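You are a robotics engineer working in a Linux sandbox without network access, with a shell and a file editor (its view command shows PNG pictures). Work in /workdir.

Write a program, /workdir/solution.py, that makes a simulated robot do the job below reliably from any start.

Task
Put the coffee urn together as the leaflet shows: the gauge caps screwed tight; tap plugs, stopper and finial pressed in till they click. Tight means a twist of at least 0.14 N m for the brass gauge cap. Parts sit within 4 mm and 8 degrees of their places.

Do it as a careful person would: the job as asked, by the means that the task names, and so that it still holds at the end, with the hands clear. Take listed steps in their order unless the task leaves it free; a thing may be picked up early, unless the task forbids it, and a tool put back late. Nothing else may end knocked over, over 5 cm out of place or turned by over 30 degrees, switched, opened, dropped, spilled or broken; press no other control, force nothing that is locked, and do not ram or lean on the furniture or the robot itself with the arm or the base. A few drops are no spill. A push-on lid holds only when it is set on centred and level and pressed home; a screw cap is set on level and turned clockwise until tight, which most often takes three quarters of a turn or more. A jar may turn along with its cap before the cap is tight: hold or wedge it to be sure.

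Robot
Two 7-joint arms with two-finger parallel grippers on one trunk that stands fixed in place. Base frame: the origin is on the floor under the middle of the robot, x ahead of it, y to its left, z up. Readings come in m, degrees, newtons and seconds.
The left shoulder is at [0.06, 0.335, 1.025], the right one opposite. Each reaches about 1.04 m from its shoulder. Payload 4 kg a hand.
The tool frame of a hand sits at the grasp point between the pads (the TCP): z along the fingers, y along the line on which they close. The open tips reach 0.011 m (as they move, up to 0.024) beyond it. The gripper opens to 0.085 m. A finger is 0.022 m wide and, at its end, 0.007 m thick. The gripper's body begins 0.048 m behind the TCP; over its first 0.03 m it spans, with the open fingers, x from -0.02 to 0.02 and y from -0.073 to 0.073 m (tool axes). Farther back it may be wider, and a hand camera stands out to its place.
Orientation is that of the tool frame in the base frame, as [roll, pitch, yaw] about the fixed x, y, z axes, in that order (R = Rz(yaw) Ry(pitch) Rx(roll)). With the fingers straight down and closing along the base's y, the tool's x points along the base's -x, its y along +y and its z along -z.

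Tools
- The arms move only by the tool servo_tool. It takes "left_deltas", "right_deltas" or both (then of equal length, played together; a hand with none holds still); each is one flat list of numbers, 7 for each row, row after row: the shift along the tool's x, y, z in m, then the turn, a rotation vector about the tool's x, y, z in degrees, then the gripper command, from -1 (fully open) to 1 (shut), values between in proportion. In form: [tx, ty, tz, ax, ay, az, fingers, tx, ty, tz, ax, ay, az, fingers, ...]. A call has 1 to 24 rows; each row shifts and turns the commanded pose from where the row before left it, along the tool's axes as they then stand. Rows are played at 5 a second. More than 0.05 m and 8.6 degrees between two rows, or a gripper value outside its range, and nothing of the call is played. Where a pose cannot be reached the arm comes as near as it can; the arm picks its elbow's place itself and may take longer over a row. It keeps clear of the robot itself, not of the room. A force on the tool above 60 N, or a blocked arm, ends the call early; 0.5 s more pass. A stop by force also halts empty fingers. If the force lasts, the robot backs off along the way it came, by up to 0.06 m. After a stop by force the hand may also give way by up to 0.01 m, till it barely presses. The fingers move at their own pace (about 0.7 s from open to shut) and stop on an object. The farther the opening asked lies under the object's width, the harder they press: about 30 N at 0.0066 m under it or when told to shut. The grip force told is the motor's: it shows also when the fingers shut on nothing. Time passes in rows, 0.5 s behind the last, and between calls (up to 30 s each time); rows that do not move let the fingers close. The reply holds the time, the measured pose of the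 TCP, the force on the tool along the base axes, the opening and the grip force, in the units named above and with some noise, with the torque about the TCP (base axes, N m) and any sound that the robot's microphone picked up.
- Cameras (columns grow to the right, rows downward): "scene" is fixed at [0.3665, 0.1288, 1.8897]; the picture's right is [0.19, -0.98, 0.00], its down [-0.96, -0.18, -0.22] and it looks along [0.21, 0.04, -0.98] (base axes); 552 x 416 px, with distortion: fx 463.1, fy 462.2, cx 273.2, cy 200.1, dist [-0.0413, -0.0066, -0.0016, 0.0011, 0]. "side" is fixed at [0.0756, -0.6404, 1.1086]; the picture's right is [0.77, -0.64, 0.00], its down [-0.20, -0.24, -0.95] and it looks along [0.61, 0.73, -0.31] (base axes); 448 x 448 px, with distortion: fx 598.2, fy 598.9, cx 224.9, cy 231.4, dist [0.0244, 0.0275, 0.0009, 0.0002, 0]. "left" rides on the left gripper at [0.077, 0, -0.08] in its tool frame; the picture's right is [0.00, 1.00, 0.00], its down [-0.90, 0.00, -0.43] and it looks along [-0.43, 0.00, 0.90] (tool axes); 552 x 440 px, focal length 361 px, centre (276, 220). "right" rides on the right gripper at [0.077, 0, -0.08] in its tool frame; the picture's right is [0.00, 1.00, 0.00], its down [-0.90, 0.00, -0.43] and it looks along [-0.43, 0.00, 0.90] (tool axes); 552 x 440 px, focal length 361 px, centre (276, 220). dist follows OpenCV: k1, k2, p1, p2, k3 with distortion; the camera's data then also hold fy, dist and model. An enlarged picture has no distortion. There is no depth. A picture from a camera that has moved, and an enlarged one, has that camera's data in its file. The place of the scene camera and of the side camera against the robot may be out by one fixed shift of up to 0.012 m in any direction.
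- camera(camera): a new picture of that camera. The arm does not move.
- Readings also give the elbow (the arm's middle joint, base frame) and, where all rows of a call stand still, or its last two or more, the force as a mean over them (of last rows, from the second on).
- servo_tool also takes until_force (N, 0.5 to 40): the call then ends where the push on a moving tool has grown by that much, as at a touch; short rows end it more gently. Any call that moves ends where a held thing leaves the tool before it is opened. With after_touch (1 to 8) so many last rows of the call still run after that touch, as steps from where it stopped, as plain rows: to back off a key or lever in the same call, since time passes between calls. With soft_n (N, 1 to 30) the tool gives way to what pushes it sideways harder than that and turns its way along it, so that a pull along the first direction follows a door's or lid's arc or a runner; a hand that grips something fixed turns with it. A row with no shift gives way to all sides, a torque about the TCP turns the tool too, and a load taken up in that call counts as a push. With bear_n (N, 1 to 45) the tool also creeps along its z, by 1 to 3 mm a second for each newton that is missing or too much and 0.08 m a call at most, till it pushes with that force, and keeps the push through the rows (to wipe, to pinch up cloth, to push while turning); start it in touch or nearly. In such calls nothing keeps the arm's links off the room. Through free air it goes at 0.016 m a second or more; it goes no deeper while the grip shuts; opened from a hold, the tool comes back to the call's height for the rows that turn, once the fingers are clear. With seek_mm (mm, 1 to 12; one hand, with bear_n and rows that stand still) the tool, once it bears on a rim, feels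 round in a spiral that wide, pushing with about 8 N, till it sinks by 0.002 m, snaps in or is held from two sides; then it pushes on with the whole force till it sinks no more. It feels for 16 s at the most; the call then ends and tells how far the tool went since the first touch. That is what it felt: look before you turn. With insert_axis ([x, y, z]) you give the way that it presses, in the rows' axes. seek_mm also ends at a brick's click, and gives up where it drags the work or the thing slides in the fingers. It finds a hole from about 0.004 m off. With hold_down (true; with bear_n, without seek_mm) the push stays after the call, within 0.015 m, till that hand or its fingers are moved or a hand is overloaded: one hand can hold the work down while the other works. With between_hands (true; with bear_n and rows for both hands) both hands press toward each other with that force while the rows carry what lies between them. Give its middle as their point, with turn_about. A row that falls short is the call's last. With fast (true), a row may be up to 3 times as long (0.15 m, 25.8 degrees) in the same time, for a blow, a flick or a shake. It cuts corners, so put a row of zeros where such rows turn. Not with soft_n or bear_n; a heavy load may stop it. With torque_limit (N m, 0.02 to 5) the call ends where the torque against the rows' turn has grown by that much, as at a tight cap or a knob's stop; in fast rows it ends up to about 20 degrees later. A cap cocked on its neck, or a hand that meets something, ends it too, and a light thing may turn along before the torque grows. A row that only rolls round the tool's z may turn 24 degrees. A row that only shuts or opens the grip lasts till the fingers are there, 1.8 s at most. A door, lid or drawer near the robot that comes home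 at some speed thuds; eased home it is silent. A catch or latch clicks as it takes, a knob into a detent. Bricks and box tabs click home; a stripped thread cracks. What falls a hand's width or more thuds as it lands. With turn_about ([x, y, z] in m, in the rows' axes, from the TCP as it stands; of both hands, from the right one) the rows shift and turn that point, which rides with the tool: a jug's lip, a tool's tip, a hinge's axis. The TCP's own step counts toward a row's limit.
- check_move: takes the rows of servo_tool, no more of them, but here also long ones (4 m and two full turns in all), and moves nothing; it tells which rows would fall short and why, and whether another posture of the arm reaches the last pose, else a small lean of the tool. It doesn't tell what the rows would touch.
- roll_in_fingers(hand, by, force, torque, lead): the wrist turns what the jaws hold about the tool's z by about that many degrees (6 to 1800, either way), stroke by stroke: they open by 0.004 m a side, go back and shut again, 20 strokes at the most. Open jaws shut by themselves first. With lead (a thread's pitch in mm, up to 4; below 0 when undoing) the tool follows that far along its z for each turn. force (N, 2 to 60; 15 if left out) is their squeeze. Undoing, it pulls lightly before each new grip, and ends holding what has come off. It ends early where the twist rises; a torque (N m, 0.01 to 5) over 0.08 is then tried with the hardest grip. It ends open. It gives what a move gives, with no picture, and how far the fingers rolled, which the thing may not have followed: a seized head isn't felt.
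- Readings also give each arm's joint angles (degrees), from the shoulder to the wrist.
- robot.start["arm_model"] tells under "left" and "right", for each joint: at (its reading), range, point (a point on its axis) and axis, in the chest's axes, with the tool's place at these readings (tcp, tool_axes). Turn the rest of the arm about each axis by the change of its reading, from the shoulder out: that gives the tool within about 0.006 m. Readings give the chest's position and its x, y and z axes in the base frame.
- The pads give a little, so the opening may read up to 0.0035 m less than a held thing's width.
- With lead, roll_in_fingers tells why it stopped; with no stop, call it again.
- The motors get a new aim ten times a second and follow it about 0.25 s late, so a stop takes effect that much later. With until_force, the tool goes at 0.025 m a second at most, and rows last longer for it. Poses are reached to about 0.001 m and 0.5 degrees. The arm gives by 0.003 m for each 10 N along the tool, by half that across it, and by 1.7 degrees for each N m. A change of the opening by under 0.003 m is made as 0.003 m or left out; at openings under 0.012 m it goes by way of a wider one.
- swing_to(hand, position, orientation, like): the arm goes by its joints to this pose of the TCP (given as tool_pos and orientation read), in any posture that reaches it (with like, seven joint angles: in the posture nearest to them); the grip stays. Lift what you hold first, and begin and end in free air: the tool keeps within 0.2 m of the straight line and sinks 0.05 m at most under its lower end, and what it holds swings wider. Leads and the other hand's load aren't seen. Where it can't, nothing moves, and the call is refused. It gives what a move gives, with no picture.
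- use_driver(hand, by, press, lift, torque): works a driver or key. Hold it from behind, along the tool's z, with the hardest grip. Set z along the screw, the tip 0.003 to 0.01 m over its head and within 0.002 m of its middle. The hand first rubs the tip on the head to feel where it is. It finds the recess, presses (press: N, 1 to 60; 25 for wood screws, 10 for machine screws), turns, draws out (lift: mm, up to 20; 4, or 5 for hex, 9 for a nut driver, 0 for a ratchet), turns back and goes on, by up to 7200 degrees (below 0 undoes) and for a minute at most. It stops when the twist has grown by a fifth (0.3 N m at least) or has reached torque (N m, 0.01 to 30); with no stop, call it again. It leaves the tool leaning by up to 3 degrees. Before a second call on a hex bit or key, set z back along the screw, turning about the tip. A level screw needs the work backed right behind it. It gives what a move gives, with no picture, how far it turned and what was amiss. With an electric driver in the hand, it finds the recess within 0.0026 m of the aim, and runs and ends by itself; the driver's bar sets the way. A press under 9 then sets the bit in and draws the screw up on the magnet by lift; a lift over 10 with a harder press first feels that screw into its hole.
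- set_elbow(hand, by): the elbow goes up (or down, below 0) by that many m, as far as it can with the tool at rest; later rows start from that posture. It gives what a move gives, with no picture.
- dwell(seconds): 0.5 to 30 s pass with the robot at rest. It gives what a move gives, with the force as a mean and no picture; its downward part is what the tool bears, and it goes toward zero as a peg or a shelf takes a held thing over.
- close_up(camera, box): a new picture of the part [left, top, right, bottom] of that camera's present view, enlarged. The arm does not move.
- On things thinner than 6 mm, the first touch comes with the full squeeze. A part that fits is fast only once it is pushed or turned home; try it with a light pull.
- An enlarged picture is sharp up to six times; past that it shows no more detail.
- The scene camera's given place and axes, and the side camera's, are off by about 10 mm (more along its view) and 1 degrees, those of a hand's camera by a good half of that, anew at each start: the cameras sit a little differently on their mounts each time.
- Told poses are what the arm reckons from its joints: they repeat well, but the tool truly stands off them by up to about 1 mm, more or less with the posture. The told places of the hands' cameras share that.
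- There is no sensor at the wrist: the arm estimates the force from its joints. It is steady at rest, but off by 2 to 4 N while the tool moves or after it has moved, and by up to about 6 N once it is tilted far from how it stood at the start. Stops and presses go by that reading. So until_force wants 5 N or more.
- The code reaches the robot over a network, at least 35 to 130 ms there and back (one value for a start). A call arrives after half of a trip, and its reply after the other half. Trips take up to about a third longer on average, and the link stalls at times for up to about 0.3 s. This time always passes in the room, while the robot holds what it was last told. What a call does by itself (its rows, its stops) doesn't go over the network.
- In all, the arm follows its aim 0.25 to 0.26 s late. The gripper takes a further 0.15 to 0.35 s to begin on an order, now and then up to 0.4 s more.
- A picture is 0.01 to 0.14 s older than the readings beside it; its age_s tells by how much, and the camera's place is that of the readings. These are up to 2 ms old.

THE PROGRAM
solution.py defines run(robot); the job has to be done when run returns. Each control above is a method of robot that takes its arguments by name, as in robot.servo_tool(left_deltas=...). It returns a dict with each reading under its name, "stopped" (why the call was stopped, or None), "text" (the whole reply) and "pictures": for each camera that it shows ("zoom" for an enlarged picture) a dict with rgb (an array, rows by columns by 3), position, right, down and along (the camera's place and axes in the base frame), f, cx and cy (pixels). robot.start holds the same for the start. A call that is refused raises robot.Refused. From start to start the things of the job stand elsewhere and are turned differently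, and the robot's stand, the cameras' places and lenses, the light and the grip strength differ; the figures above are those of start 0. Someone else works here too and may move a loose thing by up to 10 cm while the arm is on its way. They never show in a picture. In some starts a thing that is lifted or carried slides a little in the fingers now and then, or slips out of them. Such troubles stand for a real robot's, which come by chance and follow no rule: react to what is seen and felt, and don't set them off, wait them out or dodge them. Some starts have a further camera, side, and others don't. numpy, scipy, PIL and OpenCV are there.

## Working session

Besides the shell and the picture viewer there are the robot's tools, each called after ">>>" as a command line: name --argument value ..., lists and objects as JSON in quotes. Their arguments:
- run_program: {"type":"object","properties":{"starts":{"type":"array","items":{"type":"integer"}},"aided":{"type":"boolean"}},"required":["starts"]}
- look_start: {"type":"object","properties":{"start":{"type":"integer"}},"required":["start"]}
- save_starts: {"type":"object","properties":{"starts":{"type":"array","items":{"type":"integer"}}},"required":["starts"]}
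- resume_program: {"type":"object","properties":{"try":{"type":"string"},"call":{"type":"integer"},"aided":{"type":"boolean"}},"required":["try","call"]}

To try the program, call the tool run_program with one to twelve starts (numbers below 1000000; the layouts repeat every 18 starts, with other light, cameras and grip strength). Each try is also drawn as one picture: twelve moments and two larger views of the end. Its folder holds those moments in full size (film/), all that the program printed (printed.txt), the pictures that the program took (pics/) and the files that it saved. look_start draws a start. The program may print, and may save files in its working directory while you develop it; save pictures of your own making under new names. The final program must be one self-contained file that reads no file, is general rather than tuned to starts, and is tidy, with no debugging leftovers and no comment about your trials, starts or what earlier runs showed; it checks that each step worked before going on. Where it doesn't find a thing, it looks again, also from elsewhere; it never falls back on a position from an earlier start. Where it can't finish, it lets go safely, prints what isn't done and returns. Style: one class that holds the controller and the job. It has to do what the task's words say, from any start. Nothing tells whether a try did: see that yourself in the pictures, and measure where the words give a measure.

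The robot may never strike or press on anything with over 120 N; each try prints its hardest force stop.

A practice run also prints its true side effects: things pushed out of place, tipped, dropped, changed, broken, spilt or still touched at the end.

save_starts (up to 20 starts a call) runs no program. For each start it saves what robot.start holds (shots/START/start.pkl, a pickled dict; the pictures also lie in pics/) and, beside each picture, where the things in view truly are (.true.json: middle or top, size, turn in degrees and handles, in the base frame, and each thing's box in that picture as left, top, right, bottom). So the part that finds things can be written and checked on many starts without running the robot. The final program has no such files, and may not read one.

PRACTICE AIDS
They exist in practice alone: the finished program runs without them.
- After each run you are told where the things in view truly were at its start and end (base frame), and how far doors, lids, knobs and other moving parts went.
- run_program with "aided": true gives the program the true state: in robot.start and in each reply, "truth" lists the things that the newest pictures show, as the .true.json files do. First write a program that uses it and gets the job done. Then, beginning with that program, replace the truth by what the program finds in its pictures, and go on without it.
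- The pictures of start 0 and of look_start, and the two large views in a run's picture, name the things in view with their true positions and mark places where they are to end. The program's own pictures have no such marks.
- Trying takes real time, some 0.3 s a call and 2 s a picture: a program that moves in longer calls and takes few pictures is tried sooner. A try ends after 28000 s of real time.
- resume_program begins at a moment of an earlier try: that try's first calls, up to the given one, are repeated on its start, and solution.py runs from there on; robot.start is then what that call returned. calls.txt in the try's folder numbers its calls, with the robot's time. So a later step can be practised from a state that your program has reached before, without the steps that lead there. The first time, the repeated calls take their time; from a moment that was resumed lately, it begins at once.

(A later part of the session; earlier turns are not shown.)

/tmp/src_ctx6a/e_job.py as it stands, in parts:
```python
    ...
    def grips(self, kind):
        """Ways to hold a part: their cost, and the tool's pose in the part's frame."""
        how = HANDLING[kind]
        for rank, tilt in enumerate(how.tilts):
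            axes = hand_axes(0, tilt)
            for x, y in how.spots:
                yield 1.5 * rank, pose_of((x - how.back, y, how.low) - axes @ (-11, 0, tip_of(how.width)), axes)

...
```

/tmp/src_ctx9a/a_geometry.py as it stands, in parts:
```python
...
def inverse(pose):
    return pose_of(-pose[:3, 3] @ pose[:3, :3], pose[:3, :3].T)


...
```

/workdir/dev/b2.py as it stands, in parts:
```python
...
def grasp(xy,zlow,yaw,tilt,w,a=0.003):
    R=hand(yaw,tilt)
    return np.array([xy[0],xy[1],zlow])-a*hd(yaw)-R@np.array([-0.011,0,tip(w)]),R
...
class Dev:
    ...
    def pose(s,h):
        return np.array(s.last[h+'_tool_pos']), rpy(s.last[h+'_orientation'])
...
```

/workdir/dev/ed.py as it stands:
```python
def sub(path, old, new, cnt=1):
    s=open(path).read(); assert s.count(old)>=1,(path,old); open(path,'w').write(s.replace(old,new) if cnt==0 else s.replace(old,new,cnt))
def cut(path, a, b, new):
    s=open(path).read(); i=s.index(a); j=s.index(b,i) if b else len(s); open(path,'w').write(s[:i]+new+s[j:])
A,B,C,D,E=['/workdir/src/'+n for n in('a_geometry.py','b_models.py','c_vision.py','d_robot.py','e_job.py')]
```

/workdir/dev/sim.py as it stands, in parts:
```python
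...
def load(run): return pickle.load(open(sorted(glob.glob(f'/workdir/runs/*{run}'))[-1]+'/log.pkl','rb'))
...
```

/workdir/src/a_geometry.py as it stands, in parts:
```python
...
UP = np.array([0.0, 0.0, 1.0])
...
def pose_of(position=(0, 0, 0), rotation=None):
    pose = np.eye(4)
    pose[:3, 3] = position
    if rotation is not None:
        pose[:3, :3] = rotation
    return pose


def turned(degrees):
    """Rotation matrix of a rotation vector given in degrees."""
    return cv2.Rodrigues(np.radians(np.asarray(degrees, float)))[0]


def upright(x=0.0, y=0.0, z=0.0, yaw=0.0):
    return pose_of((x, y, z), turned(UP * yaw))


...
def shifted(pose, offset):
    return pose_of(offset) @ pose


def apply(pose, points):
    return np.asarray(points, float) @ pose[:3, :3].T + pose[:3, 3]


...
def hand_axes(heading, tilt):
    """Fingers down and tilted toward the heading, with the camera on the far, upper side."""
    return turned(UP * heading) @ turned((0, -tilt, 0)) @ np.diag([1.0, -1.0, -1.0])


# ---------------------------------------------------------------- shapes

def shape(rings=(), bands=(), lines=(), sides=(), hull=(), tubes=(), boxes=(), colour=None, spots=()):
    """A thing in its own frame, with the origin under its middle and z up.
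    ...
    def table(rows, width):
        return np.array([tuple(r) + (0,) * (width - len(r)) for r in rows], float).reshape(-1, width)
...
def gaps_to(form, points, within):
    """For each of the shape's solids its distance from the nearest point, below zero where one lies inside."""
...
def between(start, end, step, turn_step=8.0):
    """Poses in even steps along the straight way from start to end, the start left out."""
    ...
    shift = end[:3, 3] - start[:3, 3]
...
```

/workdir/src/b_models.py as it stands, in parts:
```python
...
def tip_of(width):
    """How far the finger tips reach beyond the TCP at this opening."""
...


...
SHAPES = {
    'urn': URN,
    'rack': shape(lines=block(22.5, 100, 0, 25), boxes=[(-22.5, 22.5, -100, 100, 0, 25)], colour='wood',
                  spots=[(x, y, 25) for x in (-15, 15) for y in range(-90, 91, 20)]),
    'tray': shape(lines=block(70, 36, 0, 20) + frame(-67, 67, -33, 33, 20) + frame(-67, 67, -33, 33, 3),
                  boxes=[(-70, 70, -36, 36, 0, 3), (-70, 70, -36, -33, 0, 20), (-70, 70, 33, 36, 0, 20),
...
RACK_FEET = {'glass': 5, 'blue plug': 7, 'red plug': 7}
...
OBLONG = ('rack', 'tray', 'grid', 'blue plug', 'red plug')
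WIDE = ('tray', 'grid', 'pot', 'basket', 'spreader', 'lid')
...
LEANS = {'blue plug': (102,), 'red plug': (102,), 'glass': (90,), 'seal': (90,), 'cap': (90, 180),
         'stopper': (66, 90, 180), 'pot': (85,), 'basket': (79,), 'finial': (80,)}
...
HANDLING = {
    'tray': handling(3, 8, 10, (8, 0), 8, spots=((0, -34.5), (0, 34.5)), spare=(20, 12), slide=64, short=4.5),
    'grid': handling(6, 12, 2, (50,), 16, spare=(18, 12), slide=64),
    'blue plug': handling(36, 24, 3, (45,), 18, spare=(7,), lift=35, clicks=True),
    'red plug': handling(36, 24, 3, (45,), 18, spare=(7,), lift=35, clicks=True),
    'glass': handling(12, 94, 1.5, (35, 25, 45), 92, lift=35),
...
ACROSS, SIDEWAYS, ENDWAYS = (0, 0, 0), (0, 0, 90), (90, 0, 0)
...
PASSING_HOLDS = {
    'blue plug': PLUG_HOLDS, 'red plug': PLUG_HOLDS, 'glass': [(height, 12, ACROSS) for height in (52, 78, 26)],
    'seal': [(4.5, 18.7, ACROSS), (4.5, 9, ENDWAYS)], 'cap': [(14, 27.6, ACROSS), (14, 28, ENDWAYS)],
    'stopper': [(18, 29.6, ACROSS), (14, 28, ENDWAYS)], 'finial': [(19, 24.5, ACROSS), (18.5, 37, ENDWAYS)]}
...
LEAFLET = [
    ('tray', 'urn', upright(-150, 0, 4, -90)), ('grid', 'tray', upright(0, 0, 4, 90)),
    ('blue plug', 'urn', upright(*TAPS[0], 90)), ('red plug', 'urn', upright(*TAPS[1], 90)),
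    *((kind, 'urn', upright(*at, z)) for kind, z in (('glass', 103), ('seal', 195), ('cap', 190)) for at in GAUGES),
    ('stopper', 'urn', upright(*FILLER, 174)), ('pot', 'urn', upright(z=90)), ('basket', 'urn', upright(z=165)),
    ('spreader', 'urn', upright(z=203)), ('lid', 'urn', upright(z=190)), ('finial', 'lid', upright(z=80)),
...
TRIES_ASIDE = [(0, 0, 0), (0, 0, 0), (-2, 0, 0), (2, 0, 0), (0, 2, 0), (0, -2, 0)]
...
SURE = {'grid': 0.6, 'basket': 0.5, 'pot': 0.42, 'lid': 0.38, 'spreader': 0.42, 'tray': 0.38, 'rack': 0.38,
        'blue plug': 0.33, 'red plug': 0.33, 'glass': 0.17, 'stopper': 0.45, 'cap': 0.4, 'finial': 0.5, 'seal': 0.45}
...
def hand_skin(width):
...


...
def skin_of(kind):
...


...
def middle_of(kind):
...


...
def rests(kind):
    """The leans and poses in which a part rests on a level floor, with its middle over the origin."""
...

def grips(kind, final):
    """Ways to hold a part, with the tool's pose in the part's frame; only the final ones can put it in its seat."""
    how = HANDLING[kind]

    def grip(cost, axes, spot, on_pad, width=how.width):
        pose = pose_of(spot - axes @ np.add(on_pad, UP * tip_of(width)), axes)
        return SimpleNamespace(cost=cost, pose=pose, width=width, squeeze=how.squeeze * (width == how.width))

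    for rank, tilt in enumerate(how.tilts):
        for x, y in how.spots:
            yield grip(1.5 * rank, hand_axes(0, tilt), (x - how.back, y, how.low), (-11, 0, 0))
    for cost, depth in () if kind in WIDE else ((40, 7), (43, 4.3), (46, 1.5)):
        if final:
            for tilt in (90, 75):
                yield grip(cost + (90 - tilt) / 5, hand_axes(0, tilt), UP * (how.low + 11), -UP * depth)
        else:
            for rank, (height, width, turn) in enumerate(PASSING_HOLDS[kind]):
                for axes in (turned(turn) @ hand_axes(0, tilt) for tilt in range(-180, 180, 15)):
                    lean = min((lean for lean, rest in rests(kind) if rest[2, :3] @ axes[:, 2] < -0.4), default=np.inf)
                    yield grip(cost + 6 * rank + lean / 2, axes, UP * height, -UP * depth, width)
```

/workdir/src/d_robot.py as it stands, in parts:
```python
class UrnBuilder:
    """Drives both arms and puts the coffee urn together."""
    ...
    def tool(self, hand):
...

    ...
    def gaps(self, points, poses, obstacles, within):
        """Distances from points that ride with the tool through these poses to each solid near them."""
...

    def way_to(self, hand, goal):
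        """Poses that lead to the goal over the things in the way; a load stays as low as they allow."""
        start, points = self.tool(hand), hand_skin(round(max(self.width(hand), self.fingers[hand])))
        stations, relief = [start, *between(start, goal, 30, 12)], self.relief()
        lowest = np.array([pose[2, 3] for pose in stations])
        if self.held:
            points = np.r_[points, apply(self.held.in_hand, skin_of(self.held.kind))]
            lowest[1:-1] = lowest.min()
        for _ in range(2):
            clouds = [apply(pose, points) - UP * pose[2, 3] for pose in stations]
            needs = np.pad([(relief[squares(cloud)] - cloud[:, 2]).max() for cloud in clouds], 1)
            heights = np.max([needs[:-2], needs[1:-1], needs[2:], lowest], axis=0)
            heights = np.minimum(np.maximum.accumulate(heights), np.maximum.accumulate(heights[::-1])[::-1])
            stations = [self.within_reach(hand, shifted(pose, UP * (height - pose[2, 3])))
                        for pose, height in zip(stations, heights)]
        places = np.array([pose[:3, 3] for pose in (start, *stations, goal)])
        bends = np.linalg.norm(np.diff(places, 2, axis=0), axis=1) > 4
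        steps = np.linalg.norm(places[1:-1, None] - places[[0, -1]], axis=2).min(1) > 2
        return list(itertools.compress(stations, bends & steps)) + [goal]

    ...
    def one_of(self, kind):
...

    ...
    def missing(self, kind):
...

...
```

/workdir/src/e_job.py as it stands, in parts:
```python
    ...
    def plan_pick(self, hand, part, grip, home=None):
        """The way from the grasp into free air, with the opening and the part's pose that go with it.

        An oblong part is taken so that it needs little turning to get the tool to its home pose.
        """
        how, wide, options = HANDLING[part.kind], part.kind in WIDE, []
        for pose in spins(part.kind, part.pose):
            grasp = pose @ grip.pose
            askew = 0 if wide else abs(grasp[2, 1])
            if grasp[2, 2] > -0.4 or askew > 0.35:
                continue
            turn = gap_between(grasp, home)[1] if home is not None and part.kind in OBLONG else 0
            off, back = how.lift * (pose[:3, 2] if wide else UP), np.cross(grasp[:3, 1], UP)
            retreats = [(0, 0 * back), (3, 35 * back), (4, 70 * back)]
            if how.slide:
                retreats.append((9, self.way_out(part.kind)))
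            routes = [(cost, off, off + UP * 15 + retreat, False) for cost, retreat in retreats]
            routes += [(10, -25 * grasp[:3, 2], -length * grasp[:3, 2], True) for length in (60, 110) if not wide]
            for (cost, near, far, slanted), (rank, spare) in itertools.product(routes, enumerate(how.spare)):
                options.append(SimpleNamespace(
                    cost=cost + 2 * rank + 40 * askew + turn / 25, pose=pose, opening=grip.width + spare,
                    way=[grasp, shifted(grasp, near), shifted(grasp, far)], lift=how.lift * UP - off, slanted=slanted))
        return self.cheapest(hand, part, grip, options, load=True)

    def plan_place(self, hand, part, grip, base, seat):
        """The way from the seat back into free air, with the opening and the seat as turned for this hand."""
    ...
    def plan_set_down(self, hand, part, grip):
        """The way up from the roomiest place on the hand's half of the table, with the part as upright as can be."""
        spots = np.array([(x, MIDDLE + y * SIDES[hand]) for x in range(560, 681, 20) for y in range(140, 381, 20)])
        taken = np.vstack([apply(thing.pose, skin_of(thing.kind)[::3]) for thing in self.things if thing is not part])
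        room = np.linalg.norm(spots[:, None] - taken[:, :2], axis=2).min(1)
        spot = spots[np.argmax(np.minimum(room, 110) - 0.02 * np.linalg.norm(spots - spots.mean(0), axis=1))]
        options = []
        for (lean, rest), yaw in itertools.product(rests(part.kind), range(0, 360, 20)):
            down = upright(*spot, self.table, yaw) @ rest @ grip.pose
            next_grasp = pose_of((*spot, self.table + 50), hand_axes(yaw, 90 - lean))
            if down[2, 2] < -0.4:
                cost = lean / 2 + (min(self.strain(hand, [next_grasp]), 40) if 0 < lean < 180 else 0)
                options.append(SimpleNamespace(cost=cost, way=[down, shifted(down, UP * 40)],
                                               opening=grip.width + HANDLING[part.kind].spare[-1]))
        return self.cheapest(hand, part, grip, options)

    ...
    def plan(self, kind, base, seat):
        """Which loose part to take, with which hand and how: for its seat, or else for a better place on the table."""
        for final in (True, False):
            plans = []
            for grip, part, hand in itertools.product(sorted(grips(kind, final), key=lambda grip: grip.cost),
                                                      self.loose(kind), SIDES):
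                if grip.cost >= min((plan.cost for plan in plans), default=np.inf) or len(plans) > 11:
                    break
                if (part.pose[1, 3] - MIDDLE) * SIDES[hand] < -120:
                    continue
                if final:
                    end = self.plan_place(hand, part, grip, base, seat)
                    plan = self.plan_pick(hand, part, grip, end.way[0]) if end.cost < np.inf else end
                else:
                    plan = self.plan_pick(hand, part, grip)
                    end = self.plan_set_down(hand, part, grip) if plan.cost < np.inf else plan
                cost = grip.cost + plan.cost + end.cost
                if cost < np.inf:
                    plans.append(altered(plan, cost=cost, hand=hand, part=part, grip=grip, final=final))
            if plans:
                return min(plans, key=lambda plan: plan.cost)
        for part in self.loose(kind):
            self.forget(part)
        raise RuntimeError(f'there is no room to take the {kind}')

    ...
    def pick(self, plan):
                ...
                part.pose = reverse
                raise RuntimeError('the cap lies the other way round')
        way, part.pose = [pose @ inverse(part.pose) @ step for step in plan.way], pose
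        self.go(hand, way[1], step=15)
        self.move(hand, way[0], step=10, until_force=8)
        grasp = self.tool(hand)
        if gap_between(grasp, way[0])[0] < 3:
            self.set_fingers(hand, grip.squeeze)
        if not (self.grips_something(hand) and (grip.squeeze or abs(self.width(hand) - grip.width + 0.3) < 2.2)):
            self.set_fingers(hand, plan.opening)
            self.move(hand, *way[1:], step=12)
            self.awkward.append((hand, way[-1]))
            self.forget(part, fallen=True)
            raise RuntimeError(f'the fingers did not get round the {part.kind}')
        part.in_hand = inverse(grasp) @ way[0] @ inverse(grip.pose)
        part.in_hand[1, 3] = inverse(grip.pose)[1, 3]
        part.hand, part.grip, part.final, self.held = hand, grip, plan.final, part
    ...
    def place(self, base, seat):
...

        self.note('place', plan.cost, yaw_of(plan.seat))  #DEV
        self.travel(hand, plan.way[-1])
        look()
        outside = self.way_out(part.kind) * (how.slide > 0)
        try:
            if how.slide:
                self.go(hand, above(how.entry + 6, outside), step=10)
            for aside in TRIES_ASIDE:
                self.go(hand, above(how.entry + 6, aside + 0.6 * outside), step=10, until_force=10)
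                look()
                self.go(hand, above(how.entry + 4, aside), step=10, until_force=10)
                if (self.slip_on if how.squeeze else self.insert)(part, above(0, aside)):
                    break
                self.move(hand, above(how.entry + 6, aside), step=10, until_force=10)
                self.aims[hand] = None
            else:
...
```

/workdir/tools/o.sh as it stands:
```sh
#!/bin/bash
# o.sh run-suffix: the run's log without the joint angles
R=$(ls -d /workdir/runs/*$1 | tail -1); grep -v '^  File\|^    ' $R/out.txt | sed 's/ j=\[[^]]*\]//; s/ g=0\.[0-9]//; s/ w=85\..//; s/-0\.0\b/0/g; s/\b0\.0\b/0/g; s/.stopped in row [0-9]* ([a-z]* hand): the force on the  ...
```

```bash
cd /workdir; grep -h 'confirm pot' runs/060_start153/out.txt runs/060_start163/out.txt runs/059_start145/out.txt | cut -c1-120; grep -n 'confirm pot\|pick tray' runs/060_start163/out.txt | cut -c1-80; tools/o.sh 060_start150 | awk '/pick seal/{p++} p>1' | grep -v 'lead\|^#.*swing' | sed 's/ e\[[^]]*\]\[[^]]*\]//' | head -70 | cut -c1-170
```

```text
   confirm pot [895.2 178.3 720.7] 0.53 0.51 () 
   confirm pot [875.3 182.4 718.6] 0.56 0.54 () 
   confirm pot [877.4 182.0 719.5] 0.57 0.50 () 
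25:   confirm pot [875.3 182.4 718.6] 0.56 0.54 () 
79:   pick tray left 12.43 23 -99.64 180.00
   pick seal right 10.30 31.70 45.00 158.00
#246 t=356 r [513.7 -39.4 786.2] F[-1.1 0.6 -0.5] w=31.6  p78
   before [0.6 -1.0 -0.1] 0.84 
#248 t=358 r [515.3 -42.5 771.9] F[-0.2 0.9 0.1] w=31.6 
#249 t=359 r [515.7 -42.6 746.7] F[-1.0 1.0 0] w=31.6 
#250 t=361 r [515.6 -42.5 746.9]  F[-1.1 1.0 2.0] w=12.7 g=4.9 
#251 t=363 r [515.6 -42.0 786.4] F[-0.8 0.3 -0.9] w=12.7 g=4.9  p79
   grip 0.64 
   place 10.91 15.00
#254 t=367 r [623.3 68.5 976.9] F[-0.9 0.8 -0.4] w=12.7 g=5.0  p80
   grip 0.55 
   base urn [0 -0.4 -0.3] -0.15 0.70
#256 t=369 r [622.5 69.7 960.7] F[0 1.0 0.1] w=12.7 g=5.0  p81
   grip 0.58 
   base urn [0.1 0.1 -0.1] -0.24 0.69
#258 t=370 r [623.2 70.8 958.6] F[-1.0 1.1 -0.5] w=12.7 g=5.8 
#259 t=372 r [622.0 69.6 955.0] F[-1.0 0.6 -0.9] w=12.7 g=4.9 
#260 t=373 r [622.0 69.5 954.9]  F[-1.1 0.9 -0.7] w=16.4 
#261 t=375 r [623.0 69.4 941.5] F[-0.4 1.2 -0.1] w=16.4 ['heard: thud']
   height 0.00 
#262 t=377 r [623.1 69.3 941.6]  F[-0.7 1.1 -0.8] w=25.6 
#263 t=378 r [622.2 70.5 951.5] F[0.2 1.1 -0.1] w=25.6 
#264 t=379 r [622.2 70.3 951.6]  F[-0.3 0.7 0.1] w=14.4 
   free 14.40 
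#265 t=380 r [622.6 70.2 950.5]  F[-0.7 0.5 0.4] w=25.6 
#266 t=382 r [622.0 70.4 993.0] F[-1.7 0.7 0.2] w=25.6  p82
#268 t=384 r [515.5 42.6 1007.8] F[-0.5 1.6 0] w=25.6  p83
   seated seal [-0.8 -0.2 -3.0] 0.05 0.05 
Trying again: the seal does not sit as it should.
#271 t=387 r [568.1 -166.8 1111.2] F[-1.3 1.3 -0.1]  p84 p85
#276 t=390 r [718.6 -150.6 1084.1] F[-0.5 1.4 -0.2]  p87 p88
   examined seal [525.6 -111.6 728.2] 90.00 (0.55 0.68) True 
Trying again: there is no room to take the seal.
#280 t=423 r [586.6 108.9 1120.6] F[-1.3 1.6 -0.5]  p89 p90
#288 t=427 r [568.7 -167.4 1111.1] F[-0.6 0.9 -0.5]  p95 p96
   examined seal [612.4 174.2 747.6] 90.00 (0.33 0.03) True 
#292 t=432 r [586.4 109.3 1120.5] F[-0.1 0.3 0.2]  p97 p98
   examined seal [725.9 443.2 776.7] 56.82 (0.24 0.31) True 
#296 t=437 r [718.9 -151.9 1084.2] F[-0.7 0.7 0]  p99 p100
#300 t=440 r [478.7 -141.5 1063.3] F[-0.3 1.3 0.3]  p101 p102
   examined seal [524.8 -111.8 728.3] 90.00 (0.56 0.73) True 
Trying again: there is no room to take the seal.
#304 t=473 r [587.6 108.5 1121.6] F[0.1 1.7 0.1]  p103 p104
#312 t=478 r [654.5 -304.2 1057.6] F[-0.8 0.9 -0.4]  p109 p110
   examined seal [630.0 158.8 732.3] 90.00 (0.00 0.01) True 
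#316 t=484 r [587.0 107.8 1121.3] F[-0.2 1.9 0.1]  p111 p112
   examined seal [753.4 445.2 763.6] 128.81 (0.00 0.00) False 
#320 t=489 r [587.3 109.1 1120.8] F[-1.0 1.2 0.9]  p113 p114
   examined seal [730.3 457.4 756.5] 57.12 (0.54 0.27) False 
#324 t=495 r [718.2 -150.9 1083.9] F[-0.7 0.7 -0.2]  p115 p116
#328 t=498 r [478.1 -142.0 1064.0] F[-0.3 0.6 0.5]  p117 p118
   examined seal [525.4 -111.3 728.3] 90.00 (0.60 0.64) True 
Trying again: there is no room to take the seal.
#332 t=530 r [719.6 -151.5 1083.9] F[-0.5 1.5 0.7]  p119 p120
#336 t=533 r [477.8 -140.3 1065.2] F[0.4 0.2 -0.2]  p121 p122
   examined seal [525.6 -111.9 728.3] 90.00 (0.58 0.72) True 
Trying again: there is no room to take the seal.
#340 t=565 r [719.4 -151.8 1083.7] F[-1.3 0.6 0.3]  p123 p124
#344 t=568 r [478.4 -142.8 1064.5] F[-0.8 0.8 -0.8]  p125 p126
   examined seal [525.4 -111.5 728.3] 90.00 (0.56 0.65) True 
Trying again: there is no room to take the seal.
#348 t=602 r [653.0 -304.6 1056.1] F[-1.4 1.1 -0.7]  p127 p128
#354 t=606 r [478.5 -141.9 1064.5] F[-0.1 1.3 -0.7]  p131 p132
   examined seal [525.9 -112.8 728.3] 90.00 (0.56 0.72) True 
Trying again: there is no room to take the seal.
#358 t=639 r [654.8 -303.0 1057.4] F[-1.1 1.8 -0.6]  p133 p134
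#365 t=644 r [478.2 -141.3 1063.5] F[-0.1 1.9 -0.7]  p138 p139
   examined seal [526.4 -112.6 728.3] 90.00 (0.55 0.63) True 
Trying again: there is no room to take the seal.
#369 t=675 r [478.3 -141.4 1064.5] F[-0.2 2.2 -0.2]  p140 p141
```

```bash
cd /workdir; python3 tools/pv.py 060_start150 80 81 82 102 c=2 s=1
```

```text
(no output)
```

View /workdir/v/a.png

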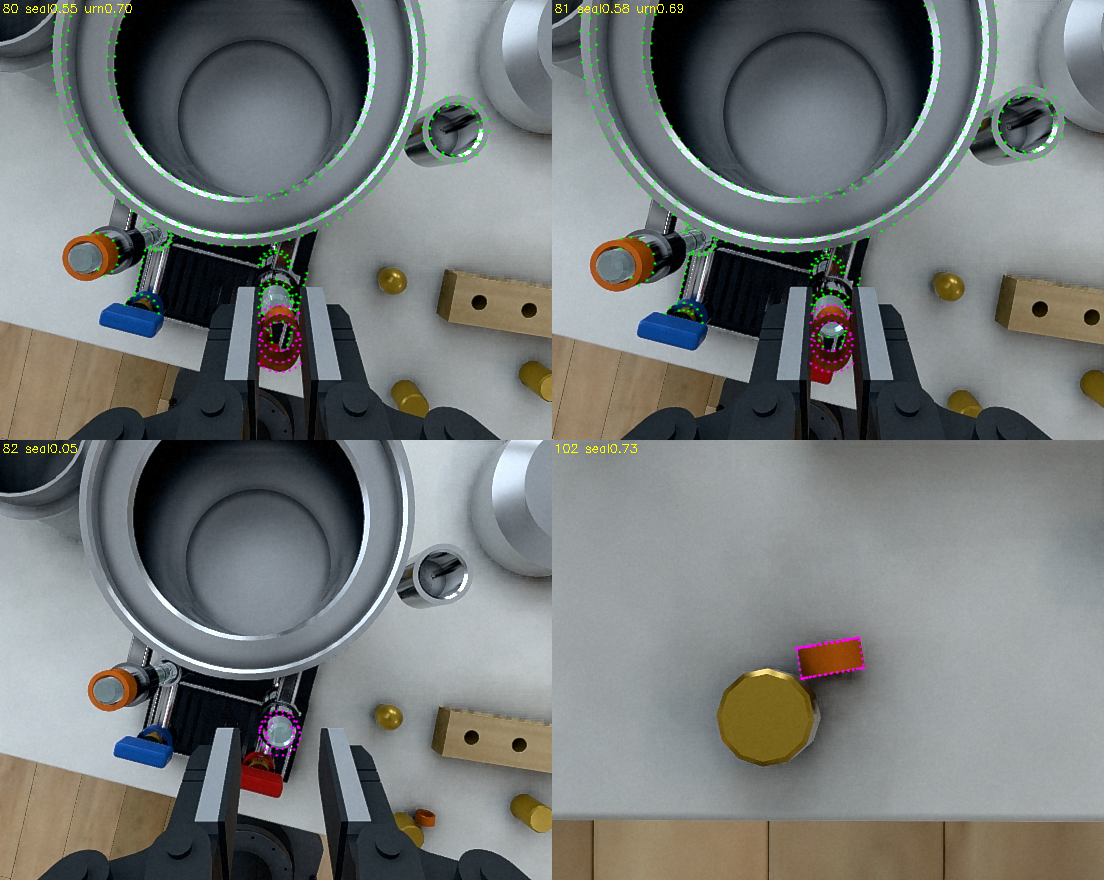

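```bash
cd /workdir; cat > dev/n7.py <<'E'
"""Monte Carlo: can a small part that has rolled against a neighbour be planned for?"""
exec(open('/workdir/dev/sim.py').read())
N=int(sys.argv[1]); rng=np.random.default_rng(1)
d=pickle.load(open('/tmp/cases.pkl','rb'))['glass lying'][1][0]
for kind,near in [a.split(':') for a in sys.argv[2:]]:
    step=[i for i,(k,_,_) in enumerate(LEAFLET) if k==kind][-1]
    s=UrnBuilder.__new__(UrnBuilder); s.table=d['table']; s.held=None; s.awkward=[]; s.last_seen={}; s.fallen=set()
    base0=[t for t in d['things'] if t.kind=='urn' or not t.seated and t.kind not in [k for k,_,_ in LEAFLET[:step+1]]]; s.things=base0
    for k,b,se in LEAFLET[:step]: base0.append(SimpleNamespace(kind=k,seated=True,pose=s.one_of(b).pose@se))
    s.things=base0; nb=s.one_of(near); _,base,seat=LEAFLET[step]; res=[]; t0=time.time()
    def gap(p,T=base0): return min([g for t in T for g in gaps_to(SHAPES[t.kind],apply(inverse(t.pose),apply(p,skin_of(kind))),3)],default=3)
    while len(res)<N:
        lean=LEANS[kind][0]; a=rng.uniform(0,2*np.pi); start=nb.pose[:3,3]+160*np.array([np.cos(a),np.sin(a),0]); aim=nb.pose[:3,3]+rng.uniform(-1,1,3)*{'rack':(10,90,0),'urn':(120,50,0)}.get(near,(12,12,0))-(near=='urn')*np.array([60,0,0])
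        way=(aim-start)*(1,1,0); way/=np.linalg.norm(way); yaw=np.degrees(np.arctan2(way[1],way[0]))+rng.choice((90,-90))+rng.uniform(-20,20)
        p=upright(*start[:2],s.table+.2,yaw)@[r for l,r in rests(kind) if l==lean][0]
        if gap(p)<1: continue
        for k in range(400):
            if gap(shifted(p,way))<0.2: break
            p=shifted(p,way)
        if k==399 or gap(p,[nb])>2 or p[0,3]<500 or p[1,3]<-340: continue
        s.things=base0+[SimpleNamespace(kind=kind,seated=False,pose=p)]
        try: pl=s.plan(kind,s.one_of(base),seat); r=f"{'F' if pl.final else 'p'}{pl.cost:.0f}"+('' if pl.part.kind==kind else pl.part.kind)
        except RuntimeError: r=f'NO{p[:2,3].round()}'
        res.append(r); s.things=base0
    print(kind,near,sum(r[:2]=='NO' for r in res),'of',N,*res,round(time.time()-t0),'s',flush=True)
E
export OMP_NUM_THREADS=1; (python3 dev/n7.py 8 seal:rack seal:cap seal:urn 'red plug:rack' 'red plug:urn' > /tmp/o1.txt 2>&1 &); timeout 560 python3 dev/n7.py 8 cap:rack cap:urn stopper:rack finial:rack stopper:urn finial:urn > /tmp/o2.txt 2>&1; cat /tmp/o1.txt /tmp/o2.txt; grep -c 'no room to take' runs/04[89]*/out.txt runs/050*/out.txt
```

```text
seal rack 6 of 8 NO[ 614. -265.] NO[ 684. -263.] p162 NO[ 684. -256.] p146 NO[ 674. -102.] NO[ 685. -222.] NO[ 687. -168.] 244 s
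cap rack 3 of 8 p163 NO[ 701. -275.] p153 NO[ 596. -223.] p151 p146 NO[ 700. -263.] p140 105 s
cap urn 5 of 8 NO[789. 178.] NO[811. 135.] NO[787.  55.] NO[811.  93.] p146 NO[705.  21.] p159 p167 187 s
stopper rack 5 of 8 F52 F63 NO[ 686. -189.] NO[ 612. -313.] NO[ 703. -215.] NO[ 603. -170.] NO[ 613. -108.] F41 26 s
finial rack 5 of 8 NO[ 682. -159.] NO[701. -97.] p148 p151 NO[ 701. -172.] NO[ 678. -257.] p155 NO[ 604. -263.] 181 s
runs/048_start15/out.txt:12
runs/048_start16/out.txt:38
runs/049_start112/out.txt:0
runs/049_start113/out.txt:0
runs/049_start114/out.txt:0
runs/049_start115/out.txt:0
runs/050_start116/out.txt:4
runs/050_start117/out.txt:1
runs/050_start118/out.txt:0
```

```bash
cd /workdir; pkill -f n7.py; cat /tmp/o1.txt; python3 - <<'E'
exec(open('/workdir/dev/ed.py').read())
cut(B,"    for cost, depth in () if kind in WIDE",None,"") if False else None
s=open(B).read()
i=s.index("    for cost, depth in () if kind in WIDE")
s=s[:i]+'''    for cost, depth in () if kind in WIDE else ((40, 7), (43, 4.3), (46, 1.5)):
        if final:
            for tilt in (90, 75):
                yield grip(cost + (90 - tilt) / 5, hand_axes(0, tilt), UP * (how.low + 11), -UP * depth)
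            continue
        for (rank, (height, width, turn)), edge in itertools.product(enumerate(PASSING_HOLDS[kind]), (0, -8, 8)):
            for tilt in range(-180, 180, 15 if turn != ENDWAYS or kind in OBLONG else 360):
                axes = turned(turn) @ hand_axes(0, tilt)
                lean = min((lean for lean, rest in rests(kind) if rest[2, :3] @ axes[:, 2] < -0.4), default=180)
                yield grip(cost + 6 * rank + lean / 2 + abs(edge), axes, UP * height, (edge, 0, -depth), width)
'''
open(B,'w').write(s)
sub(E,'''        how, wide, options = HANDLING[part.kind], part.kind in WIDE, []
''','''        how, wide, options = HANDLING[part.kind], part.kind in WIDE, []
        narrowest, obstacles = hand_skin(round(grip.width + how.spare[-1])), self.obstacles(part)
''')
sub(E,"if grasp[2, 2] > -0.4 or askew > 0.35:","if grasp[2, 2] > -0.4 or askew > 0.35 or self.gaps(narrowest, [grasp], obstacles, 1).min() < 0:")
E
sed -n '/def plan_set_down/,/def way_out/p' src/e_job.py | head -5; python3 - <<'E'
exec(open('/workdir/dev/sim.py').read())
for k in ('seal','cap','stopper','finial','red plug','glass'):
    g=list(grips(k,False)); print(k,len(g),sorted({round(x.cost) for x in g}))
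E
```

```text
seal rack 6 of 8 NO[ 614. -265.] NO[ 684. -263.] p162 NO[ 684. -256.] p146 NO[ 674. -102.] NO[ 685. -222.] NO[ 687. -168.] 244 s
    def plan_set_down(self, hand, part, grip):
        """The way up from the roomiest place on the hand's half of the table, with the part as upright as can be."""
        spots = np.array([(x, MIDDLE + y * SIDES[hand]) for x in range(560, 681, 20) for y in range(140, 381, 20)])
        taken = np.vstack([apply(thing.pose, skin_of(thing.kind)[::3]) for thing in self.things if thing is not part])
        room = np.linalg.norm(spots[:, None] - taken[:, :2], axis=2).min(1)
seal 228 [0, 2, 3, 40, 43, 46, 48, 51, 54, 85, 88, 91, 93, 96, 99, 130, 133, 136, 138, 139, 141, 142, 144, 147, 150]
cap 228 [0, 2, 3, 40, 43, 46, 48, 51, 54, 85, 88, 91, 93, 96, 99, 130, 133, 136, 138, 139, 141, 142, 144, 147, 150]
stopper 228 [0, 2, 3, 40, 43, 46, 48, 51, 54, 73, 76, 79, 81, 84, 85, 87, 88, 91, 93, 96, 99, 130, 133, 136, 138, 139, 141, 142, 144, 147, 150]
finial 229 [0, 2, 3, 4, 40, 43, 46, 48, 51, 54, 80, 83, 86, 88, 91, 94, 130, 133, 136, 138, 139, 141, 142, 144, 147, 150]
red plug 865 [0, 40, 43, 46, 48, 49, 51, 52, 54, 55, 57, 58, 60, 63, 66, 91, 94, 97, 99, 102, 103, 105, 106, 109, 111, 112, 114, 115, 117, 120, 123, 130, 133, 136, 138, 139, 141, 142, 144, 145, 147, 148, 150, 151, 153, 154, 156, 159, 162]
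glass 651 [0, 2, 3, 40, 43, 46, 48, 49, 51, 52, 54, 55, 57, 58, 60, 63, 66, 85, 88, 91, 93, 94, 96, 97, 99, 100, 102, 103, 105, 108, 111, 130, 133, 136, 138, 139, 141, 142, 144, 145, 147, 148, 150, 153, 156]
```

```bash
cd /workdir; python3 - <<'E'
exec(open('/workdir/dev/ed.py').read())
sub(B,"for tilt in range(-180, 180, 15 if turn != ENDWAYS or kind in OBLONG else 360):","for tilt in range(-180, 180, 15) if turn != ENDWAYS or kind in OBLONG else (90,):")
sub(B,"default=180)","default=np.inf)")
E
export OMP_NUM_THREADS=1; (timeout 500 python3 dev/n7.py 8 seal:rack seal:cap seal:urn 'red plug:rack' 'red plug:urn' > /tmp/o1.txt 2>&1 &); timeout 500 python3 dev/n7.py 8 cap:rack cap:urn stopper:rack finial:rack stopper:urn finial:urn > /tmp/o2.txt 2>&1; cat /tmp/o1.txt /tmp/o2.txt
```

```text
seal rack 4 of 8 p154 NO[ 684. -263.] p153 NO[ 684. -256.] p146 p154 NO[ 685. -222.] NO[ 687. -168.] 45 s
seal cap 0 of 8 p154 p151 p153 p154 p164 p150 p150 p151 52 s
seal urn 5 of 8 p169 p151 NO[797. 132.] NO[726. 195.] F98 NO[751. 184.] NO[769.  41.] NO[578.  20.] 136 s
red plug rack 0 of 8 p180 p183 F76 p166 p179 F55 p194 F59 12 s
red plug urn 6 of 8 NO[800. 161.] NO[801. 151.] p89 p193 NO[790.  26.] NO[630.   6.] NO[664. 226.] NO[635.   7.] 51 s
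cap rack 1 of 8 p148 p138 p147 p125 p147 p146 NO[ 700. -263.] p141 34 s
cap urn 5 of 8 NO[789. 178.] NO[811. 135.] NO[787.  55.] NO[811.  93.] p146 NO[705.  21.] p159 p160 76 s
stopper rack 4 of 8 F52 F63 NO[ 686. -189.] NO[ 612. -313.] p67 NO[ 603. -170.] NO[ 613. -108.] F41 21 s
finial rack 3 of 8 p160 p67 p148 p150 NO[ 701. -172.] NO[ 678. -257.] p154 NO[ 604. -263.] 37 s
stopper urn 5 of 8 p118 NO[761.  34.] NO[795. 147.] NO[713.  21.] p96 p115 NO[770. 175.] NO[790. 159.] 93 s
finial urn 6 of 8 NO[772. 179.] NO[737.  28.] NO[791. 156.] F15 NO[697.   4.] p163 NO[795. 156.] NO[797. 146.] 85 s
```

```bash
cd /workdir; python3 - <<'E'
exec(open('/workdir/dev/ed.py').read())
s=open(B).read()
i=s.index("def grips(kind, final):")
s=s[:i]+'''def passing_holds(kind):
    """Holds just for moving a small part: cost, the tool's axes, the spot, the width there and how much it may differ.

    A round part may also be held askew, where it turns in the closing fingers.
    """
    for rank, (height, width, turn) in enumerate(PASSING_HOLDS[kind]):
        for tilt in range(-180, 180, 15) if turn != ENDWAYS or kind in OBLONG else (90,):
            yield 6 * rank, turned(turn) @ hand_axes(0, tilt), UP * height, width, GRIP_SLACK
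    for skew, tilt in itertools.product((-66, -45, -22, 22, 45, 66), (90, 65, 115)):
        axes, middle = turned((skew, 0, 0)) @ hand_axes(0, tilt), middle_of(kind)
        span = (skin_of(kind) - middle) @ axes[:, 1]
        if kind not in RACK_FEET:
            yield 25, axes, middle + axes[:, 1] * (span.min() + span.max()) / 2, np.ptp(span), 14


def grips(kind, final):
    """Ways to hold a part, with the tool's pose in the part's frame; only the final ones can put it in its seat."""
    how = HANDLING[kind]

    def grip(cost, axes, spot, on_pad, width=how.width, slack=GRIP_SLACK):
        pose = pose_of(spot - axes @ np.add(on_pad, UP * tip_of(width)), axes)
        return SimpleNamespace(cost=cost, pose=pose, width=width, slack=slack, squeeze=how.squeeze * (width > how.squeeze))

    for rank, tilt in enumerate(how.tilts):
        for x, y in how.spots:
            yield grip(1.5 * rank, hand_axes(0, tilt), (x - how.back, y, how.low), (-11, 0, 0))
    for cost, depth in () if kind in WIDE else ((40, 7), (43, 4.3), (46, 1.5)):
        for tilt in (90, 75) if final else ():
            yield grip(cost + (90 - tilt) / 5, hand_axes(0, tilt), UP * (how.low + 11), -UP * depth)
        for (extra, axes, spot, *size), edge in () if final else itertools.product(passing_holds(kind), (0, -7, 7)):
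            lean = min((lean for lean, rest in rests(kind) if downward(rest[:3, :3] @ axes)), default=np.inf)
            yield grip(cost + extra + lean / 2 + abs(edge), axes, spot, (edge, 0, -depth), *size)
'''
open(B,'w').write(s)
sub(B,"""TRIES_ASIDE""","""GRIP_SLACK = 2.2
TRIES_ASIDE""")
sub(A,'''

# ---------------------------------------------------------------- shapes''','''

def downward(tool):
    """Whether the fingers point down and close about level, as they have to near the table."""
    return tool[2, 2] < -0.4 and abs(tool[2, 1]) < 0.35


# ---------------------------------------------------------------- shapes''')
sub(E,"""            askew = 0 if wide else abs(grasp[2, 1])
            if grasp[2, 2] > -0.4 or askew > 0.35 or self.gaps(narrowest, [grasp], obstacles, 1).min() < 0:
                continue
""","""            if not (wide or downward(grasp)) or self.gaps(narrowest, [grasp], obstacles, 1).min() < 0:
                continue
            askew = 0 if wide else abs(grasp[2, 1])
""")
sub(E,"            if down[2, 2] < -0.4:","            if downward(down):")
sub(E,"""(grip.squeeze or abs(self.width(hand) - grip.width + 0.3) < 2.2)):""","""(grip.squeeze or abs(self.width(hand) - grip.width + 0.3) < grip.slack)):""")
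E
export OMP_NUM_THREADS=1; (timeout 560 python3 dev/n7.py 8 seal:rack seal:cap 'red plug:rack' seal:urn > /tmp/o1.txt 2>&1 &); timeout 560 python3 dev/n7.py 8 cap:rack stopper:rack finial:rack cap:urn stopper:urn > /tmp/o2.txt 2>&1; cat /tmp/o1.txt /tmp/o2.txt
```

```text
seal rack 0 of 8 p155 p167 p153 p163 p146 p155 p167 p166 93 s
seal cap 0 of 8 p153 p150 p152 p154 p167 p150 p150 p151 85 s
red plug rack 1 of 8 p143 p184 NO[ 676. -258.] p196 p137 p180 p183 F76 16 s
seal urn 6 of 8 F76 NO[762. 179.] NO[791. 149.] NO[778. 168.] NO[749.  34.] NO[794. 143.] F119 NO[662.  36.] 240 s
cap rack 0 of 8 p148 p181 p146 p133 p146 p146 p184 p141 51 s
stopper rack 0 of 8 p175 p193 p196 p71 F48 p151 p163 p47 56 s
finial rack 0 of 8 p162 p180 F47 p142 p152 p153 p181 p74 74 s
cap urn 4 of 8 NO[799. 163.] F49 p169 p165 NO[803. 122.] p136 NO[766. 181.] NO[766.  29.] 126 s
stopper urn 4 of 8 F74 p118 NO[761.  34.] NO[795. 147.] NO[713.  21.] p100 p115 NO[770. 175.] 126 s
```

```bash
cd /workdir; python3 - <<'E'
exec(open('/workdir/dev/ed.py').read())
sub(E,"""            if not (wide or downward(grasp)) or self.gaps(narrowest, [grasp], obstacles, 1).min() < 0:
                continue
            askew = 0 if wide else abs(grasp[2, 1])
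""","""            askew = 0 if wide else abs(grasp[2, 1])
            if grasp[2, 2] > -0.4 or askew > 0.35 or self.gaps(narrowest, [grasp], obstacles, 1).min() < 0:
                continue
""")
E
python3 - <<'E'
import glob,re
for f in sorted(glob.glob('/workdir/runs/05[5-9]*/out.txt')+glob.glob('/workdir/runs/06*/out.txt')):
    L=open(f).read().split('\n'); out=[]
    for i,l in enumerate(L):
        if l.startswith('   height 0.00'):
            rows=[x for x in L[i-5:i] if x.startswith('#')]
            def wg(x): m=re.search(r'w=([\d.]+) g=([\d.]+)',x); return f'{m[1]}/{m[2]}'
            k=[j for j,x in enumerate(rows) if 15.5<float(re.search(r'w=([\d.]+)',x)[1])<18.5][0]
            res=[x for x in L[i:i+6] if x.startswith(('   free','   !'))][0].split()[0]
            out.append(f'{wg(rows[k-1])}>{wg(rows[k])}>{wg(rows[k+1])} {res}')
    print(f.split('/')[3][4:],' | '.join(out))
E
```

```text
start123 12.7/6.2>16.7/0.9>18.4/8.9 free | 12.7/5.5>17.3/0.8>18.1/7.9 free
start125 13.7/4.7>16.9/0.7>17.3/1.5 free | 13.0/6.2>16.9/1.5>18.7/6.8 free
start127 13.3/4.3>16.3/1.1>18.0/7.1 free | 13.6/3.4>16.7/1.0>18.4/6.2 free
start128 14.5/3.1>17.5/1.8>18.5/6.6 ! | 13.5/4.0>16.8/0.2>18.2/5.5 ! | 12.9/5.0>17.2/1.0>18.2/5.2 free | 12.9/5.9>16.8/0.7>17.2/1.2 ! | 12.5/6.1>16.8/1.1>16.8/1.2 ! | 13.9/3.6>17.2/1.1>18.2/5.8 free
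start129 
start130 14.0/2.5>17.3/1.4>17.9/8.0 free | 14.0/3.3>17.3/1.2>18.4/5.7 free
start131 13.9/3.4>17.1/1.4>18.0/4.3 free | 13.3/4.5>16.8/0.1>18.3/6.8 free
start132 14.1/3.8>16.7/0.1>17.3/1.1 free | 13.7/3.8>16.7/1.1>18.1/5.0 free
start133 14.3/3.1>17.7/1.2>18.3/7.5 free | 12.7/5.1>16.7/0.9>18.0/4.3 free
start129 14.4/3.4>17.6/1.3>18.8/6.7 free | 14.0/3.3>17.2/0.0>18.1/5.6 free
start134 13.4/3.4>17.3/1.4>17.3/1.7 ! | 14.1/3.8>17.3/1.3>17.9/7.9 ! | 12.2/7.2>17.3/0.9>17.9/7.9 free | 14.1/3.6>16.6/0.3>17.9/8.1 ! | 12.8/6.4>16.6/0.7>17.9/5.4 ! | 14.1/3.9>17.3/0.9>17.9/7.9 free
start135 13.9/3.7>16.7/0.1>18.7/6.3 free | 13.9/3.2>16.7/0.0>18.0/2.9 free
start136 14.1/3.4>16.8/0.1>18.1/5.7 free | 14.1/3.5>17.2/1.2>18.1/4.6 free
start137 11.5/7.8>16.8/1.5>18.1/9.3 free | 14.1/3.8>16.8/0.7>18.1/8.5 ! | 13.7/3.7>16.8/0.8>18.1/8.5 freeTraceback (most recent call last):
  File "<stdin>", line 8, in <module>
IndexError: list index out of range
```

```bash
cd /workdir; python3 - <<'E'
import pickle,cv2,numpy as np,re
ims=[]
for run,idx in (('060_start150',(79,80,81,72,73,74)),):
    L=pickle.load(open(f'runs/{run}/log.pkl','rb'))
    for k in idx:
        v=L[k]; im=cv2.imdecode(v['png'],1)[270:400,225:335]; im=cv2.resize(im,None,fx=2.5,fy=2.5,interpolation=cv2.INTER_CUBIC)
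        im=(255*(im/255)**.6).astype(np.uint8); cv2.putText(im,str(k),(2,14),0,.5,(255,255,0)); ims.append(im)
        print(k,[(m[0],round(m[2],2),(np.linalg.inv(v['tool'])@m[1])[:3,3].round(1)) for m in v['marks'] if m[0]=='seal'])
cv2.imwrite('v/a.png',np.hstack(ims)[...,::-1])
E
```

```text
79 [('seal', np.float64(0.64), array([-10.1,   0.2,  25.6]))]
80 [('seal', np.float64(0.55), array([-10.1,   0.1,  25.5]))]
81 [('seal', np.float64(0.58), array([-10.1,   0.1,  25.6]))]
72 [('seal', np.float64(0.74), array([-8.2,  0.2, 27. ]))]
73 [('seal', np.float64(0.67), array([-8.3,  0.2, 27. ]))]
74 [('seal', np.float64(0.69), array([-8.3,  0.2, 26.9]))]
```

View /workdir/v/a.png

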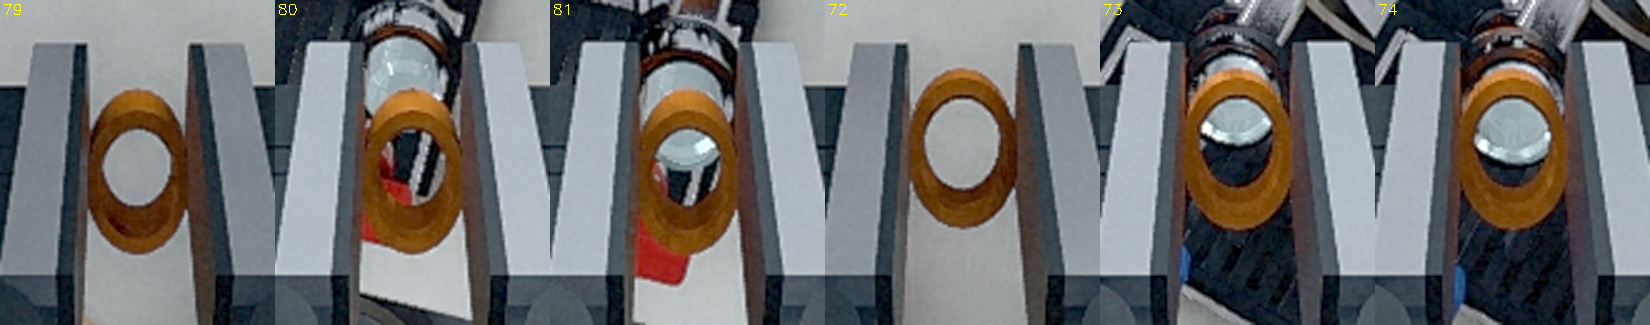

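```bash
cd /workdir; cat > dev/n8.py <<'E'
"""Carry paths of all parts in some layouts: the load's middle (x, y) and the height of its foot over the table."""
exec(open('/workdir/dev/sim.py').read())
for run in sys.argv[1:]:
    L=load(run); d=[d for d in L if len(d['things'])>=18][0]
    s=UrnBuilder.__new__(UrnBuilder); s.table=d['table']; s.held=None; s.awkward=[]; s.last_seen={}; s.fallen=set(); s.things=d['things']; s.fingers={'left':20,'right':20}
    for kind,b,seat in LEAFLET:
        base=s.one_of(b); pl=s.plan(kind,base,seat); part=pl.part; part.in_hand=inverse(pl.grip.pose); s.held=part
        end=s.plan_place(pl.hand,part,pl.grip,base,seat); s.tool=lambda h:shifted(pl.way[-1],pl.lift); s.width=lambda h:pl.grip.width; s.fingers[pl.hand]=0
        way=[s.tool(0)]+s.way_to(pl.hand,end.way[-1])
        print(f'{kind:9}',' '.join('(%.0f %.0f %.0f)'%tuple((w@part.in_hand)[:3,3]-(0,0,s.table)) for w in way))
        part.pose,part.seated,s.held=base.pose@seat,True,None
E
python3 dev/n8.py 060_start153 060_start149
```

```text
tray      (547 291 40) (547 291 50) (541 265 128) (503 109 128) (503 109 17)
grid      (725 318 39) (725 318 50) (705 299 50) (685 280 218) (544 147 215) (523 128 128) (503 109 128) (503 109 29)
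blue plug (615 -198 57) (615 -198 129) (591 -24 129) (587 4 176) (579 62 176) (575 91 131) (567 149 131)
red plug  (611 -254 57) (608 -227 105) (604 -200 129) (567 69 131)
glass     (620 -101 55) (621 -26 55) (622 -1 118) (622 24 214) (623 149 218)
glass     (615 -151 55) (620 -19 55) (621 3 118) (621 25 214) (623 69 218)
seal      (551 -40 40) (551 -40 50) (558 -21 50) (566 -2 147) (573 16 151) (580 35 218) (587 54 227) (623 149 231)
seal      (652 -46 40) (652 -46 78) (649 -31 83) (645 -17 168) (641 -3 209) (638 12 224) (623 69 231)
cap       (533 -179 40) (533 -179 50) (567 -53 50) (574 -27 103) (581 -2 151) (588 23 227) (623 149 229)
cap       (597 -40 40) (597 -40 50) (601 -27 71) (604 -13 97) (607 1 203) (610 14 227) (623 69 229)
stopper   (571 -315 40) (571 -315 50) (675 -88 50) (686 -64 194) (707 -14 218) (717 10 218) (717 10 209)
pot       (895 178 41) (895 178 59) (875 170 218) (717 109 217)
basket    (741 495 41) (741 495 50) (730 313 50) (728 288 173) (727 262 218) (725 236 230) (717 109 233)
spreader  (598 431 40) (598 431 50) (649 293 50) (658 270 151) (666 247 218) (675 224 246) (717 109 249)
lid       (753 -252 40) (753 -252 50) (741 -123 50) (738 -97 222) (735 -71 222) (733 -46 246) (717 109 251)
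finial    (832 -40 40) (832 -40 162) (822 -26 195) (811 -13 207) (801 1 230) (769 41 266) (749 69 300) (717 109 304)
tray      (539 279 42) (539 279 128) (503 109 128) (503 109 17)
grid      (650 280 40) (650 280 218) (539 152 215) (521 130 128) (503 109 128) (503 109 29)
blue plug (623 -237 57) (623 -237 129) (591 -17 129) (587 11 180) (579 66 180) (575 94 131) (567 149 131)
red plug  (614 -291 57) (610 -264 93) (603 -208 129) (567 69 131)
glass     (639 -140 55) (632 -20 55) (631 4 121) (629 28 218) (623 149 218)
glass     (631 -187 55) (626 -24 55) (625 -1 118) (624 22 215) (623 69 218)
seal      (561 -53 40) (561 -53 50) (567 -33 61) (573 -13 139) (579 7 151) (585 28 227) (623 149 231)
seal      (538 -136 40) (538 -136 50) (572 -54 50) (580 -34 89) (589 -13 121) (597 7 222) (606 28 227) (623 69 231)
cap       (543 -202 40) (543 -202 50) (577 -51 50) (583 -26 103) (589 -1 203) (594 24 227) (623 149 229)
cap       (643 -64 40) (643 -64 50) (641 -48 51) (638 -31 65) (635 -14 176) (633 2 212) (630 19 227) (623 69 229)
stopper   (554 -318 40) (554 -318 50) (670 -84 50) (682 -60 194) (705 -14 218) (716 10 218) (716 10 209)
pot       (769 302 42) (769 302 50) (764 280 118) (758 259 218) (717 109 217)
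basket    (716 489 41) (716 489 50) (717 310 50) (717 285 173) (717 259 218) (717 234 230) (717 109 233)
spreader  (564 444 42) (564 444 50) (636 287 50) (646 265 151) (656 243 218) (666 220 246) (717 109 249)
lid       (868 -160 39) (868 -160 50) (844 -119 50) (833 -98 55) (821 -78 92) (810 -57 222) (786 -16 246) (717 109 251)
finial    (734 -83 40) (734 -83 168) (733 -66 203) (731 -48 222) (729 -31 222) (726 4 258) (725 21 265) (723 39 279) (721 56 300) (717 109 304)
```

```bash
cd /workdir; python3 - <<'E'
exec(open('/workdir/dev/ed.py').read())
sub(D,'''    def way_to(self, hand, goal):
''','''    def low_way(self, start, goal, points):
        """Poses that lead round the things in the way to a goal near the table, if there is room for that."""
        drop = start[2, 3] - goal[2, 3]
        if not 0 < drop < 40 or any(self.missing(kind) for kind in SURE):
            return None
        level = shifted(goal, UP * min(drop, 16))
        for share in (0.25, 0.5, 0.75, 1):
            corner = shifted(level, (start - goal)[:3, 3] * (0, share, 0))
            if self.gaps(points, between(start, corner, 12) + between(corner, level, 12), self.obstacles(), 12).min() > 11:
                return [corner, level, goal]
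        return None

    def way_to(self, hand, goal):
''')
sub(D,'''            lowest[1:-1] = lowest.min()
''','''            lowest[1:-1] = lowest.min()
            if way := self.low_way(start, goal, points):
                return way
''')
E
python3 dev/n8.py 060_start153 060_start149 060_start150 060_start152 059_start145| grep 'tray\|grid'
```

```text
tray      (547 291 40) (503 200 33) (503 109 33) (503 109 17)
grid      (725 318 39) (503 211 39) (503 109 39) (503 109 29)
tray      (539 279 42) (503 195 33) (503 109 33) (503 109 17)
grid      (650 280 40) (503 151 40) (503 109 40) (503 109 29)
tray      (543 330 41) (503 165 33) (503 110 33) (503 110 17)
grid      (643 287 40) (503 154 40) (503 110 40) (503 110 29)
tray      (545 305 39) (504 157 33) (504 109 33) (504 109 17)
grid      (692 281 39) (504 196 39) (504 109 39) (504 109 29)
tray      (541 285 39) (504 154 33) (504 108 33) (504 108 17)
grid      (640 293 39) (504 155 39) (504 108 39) (504 108 29)
```

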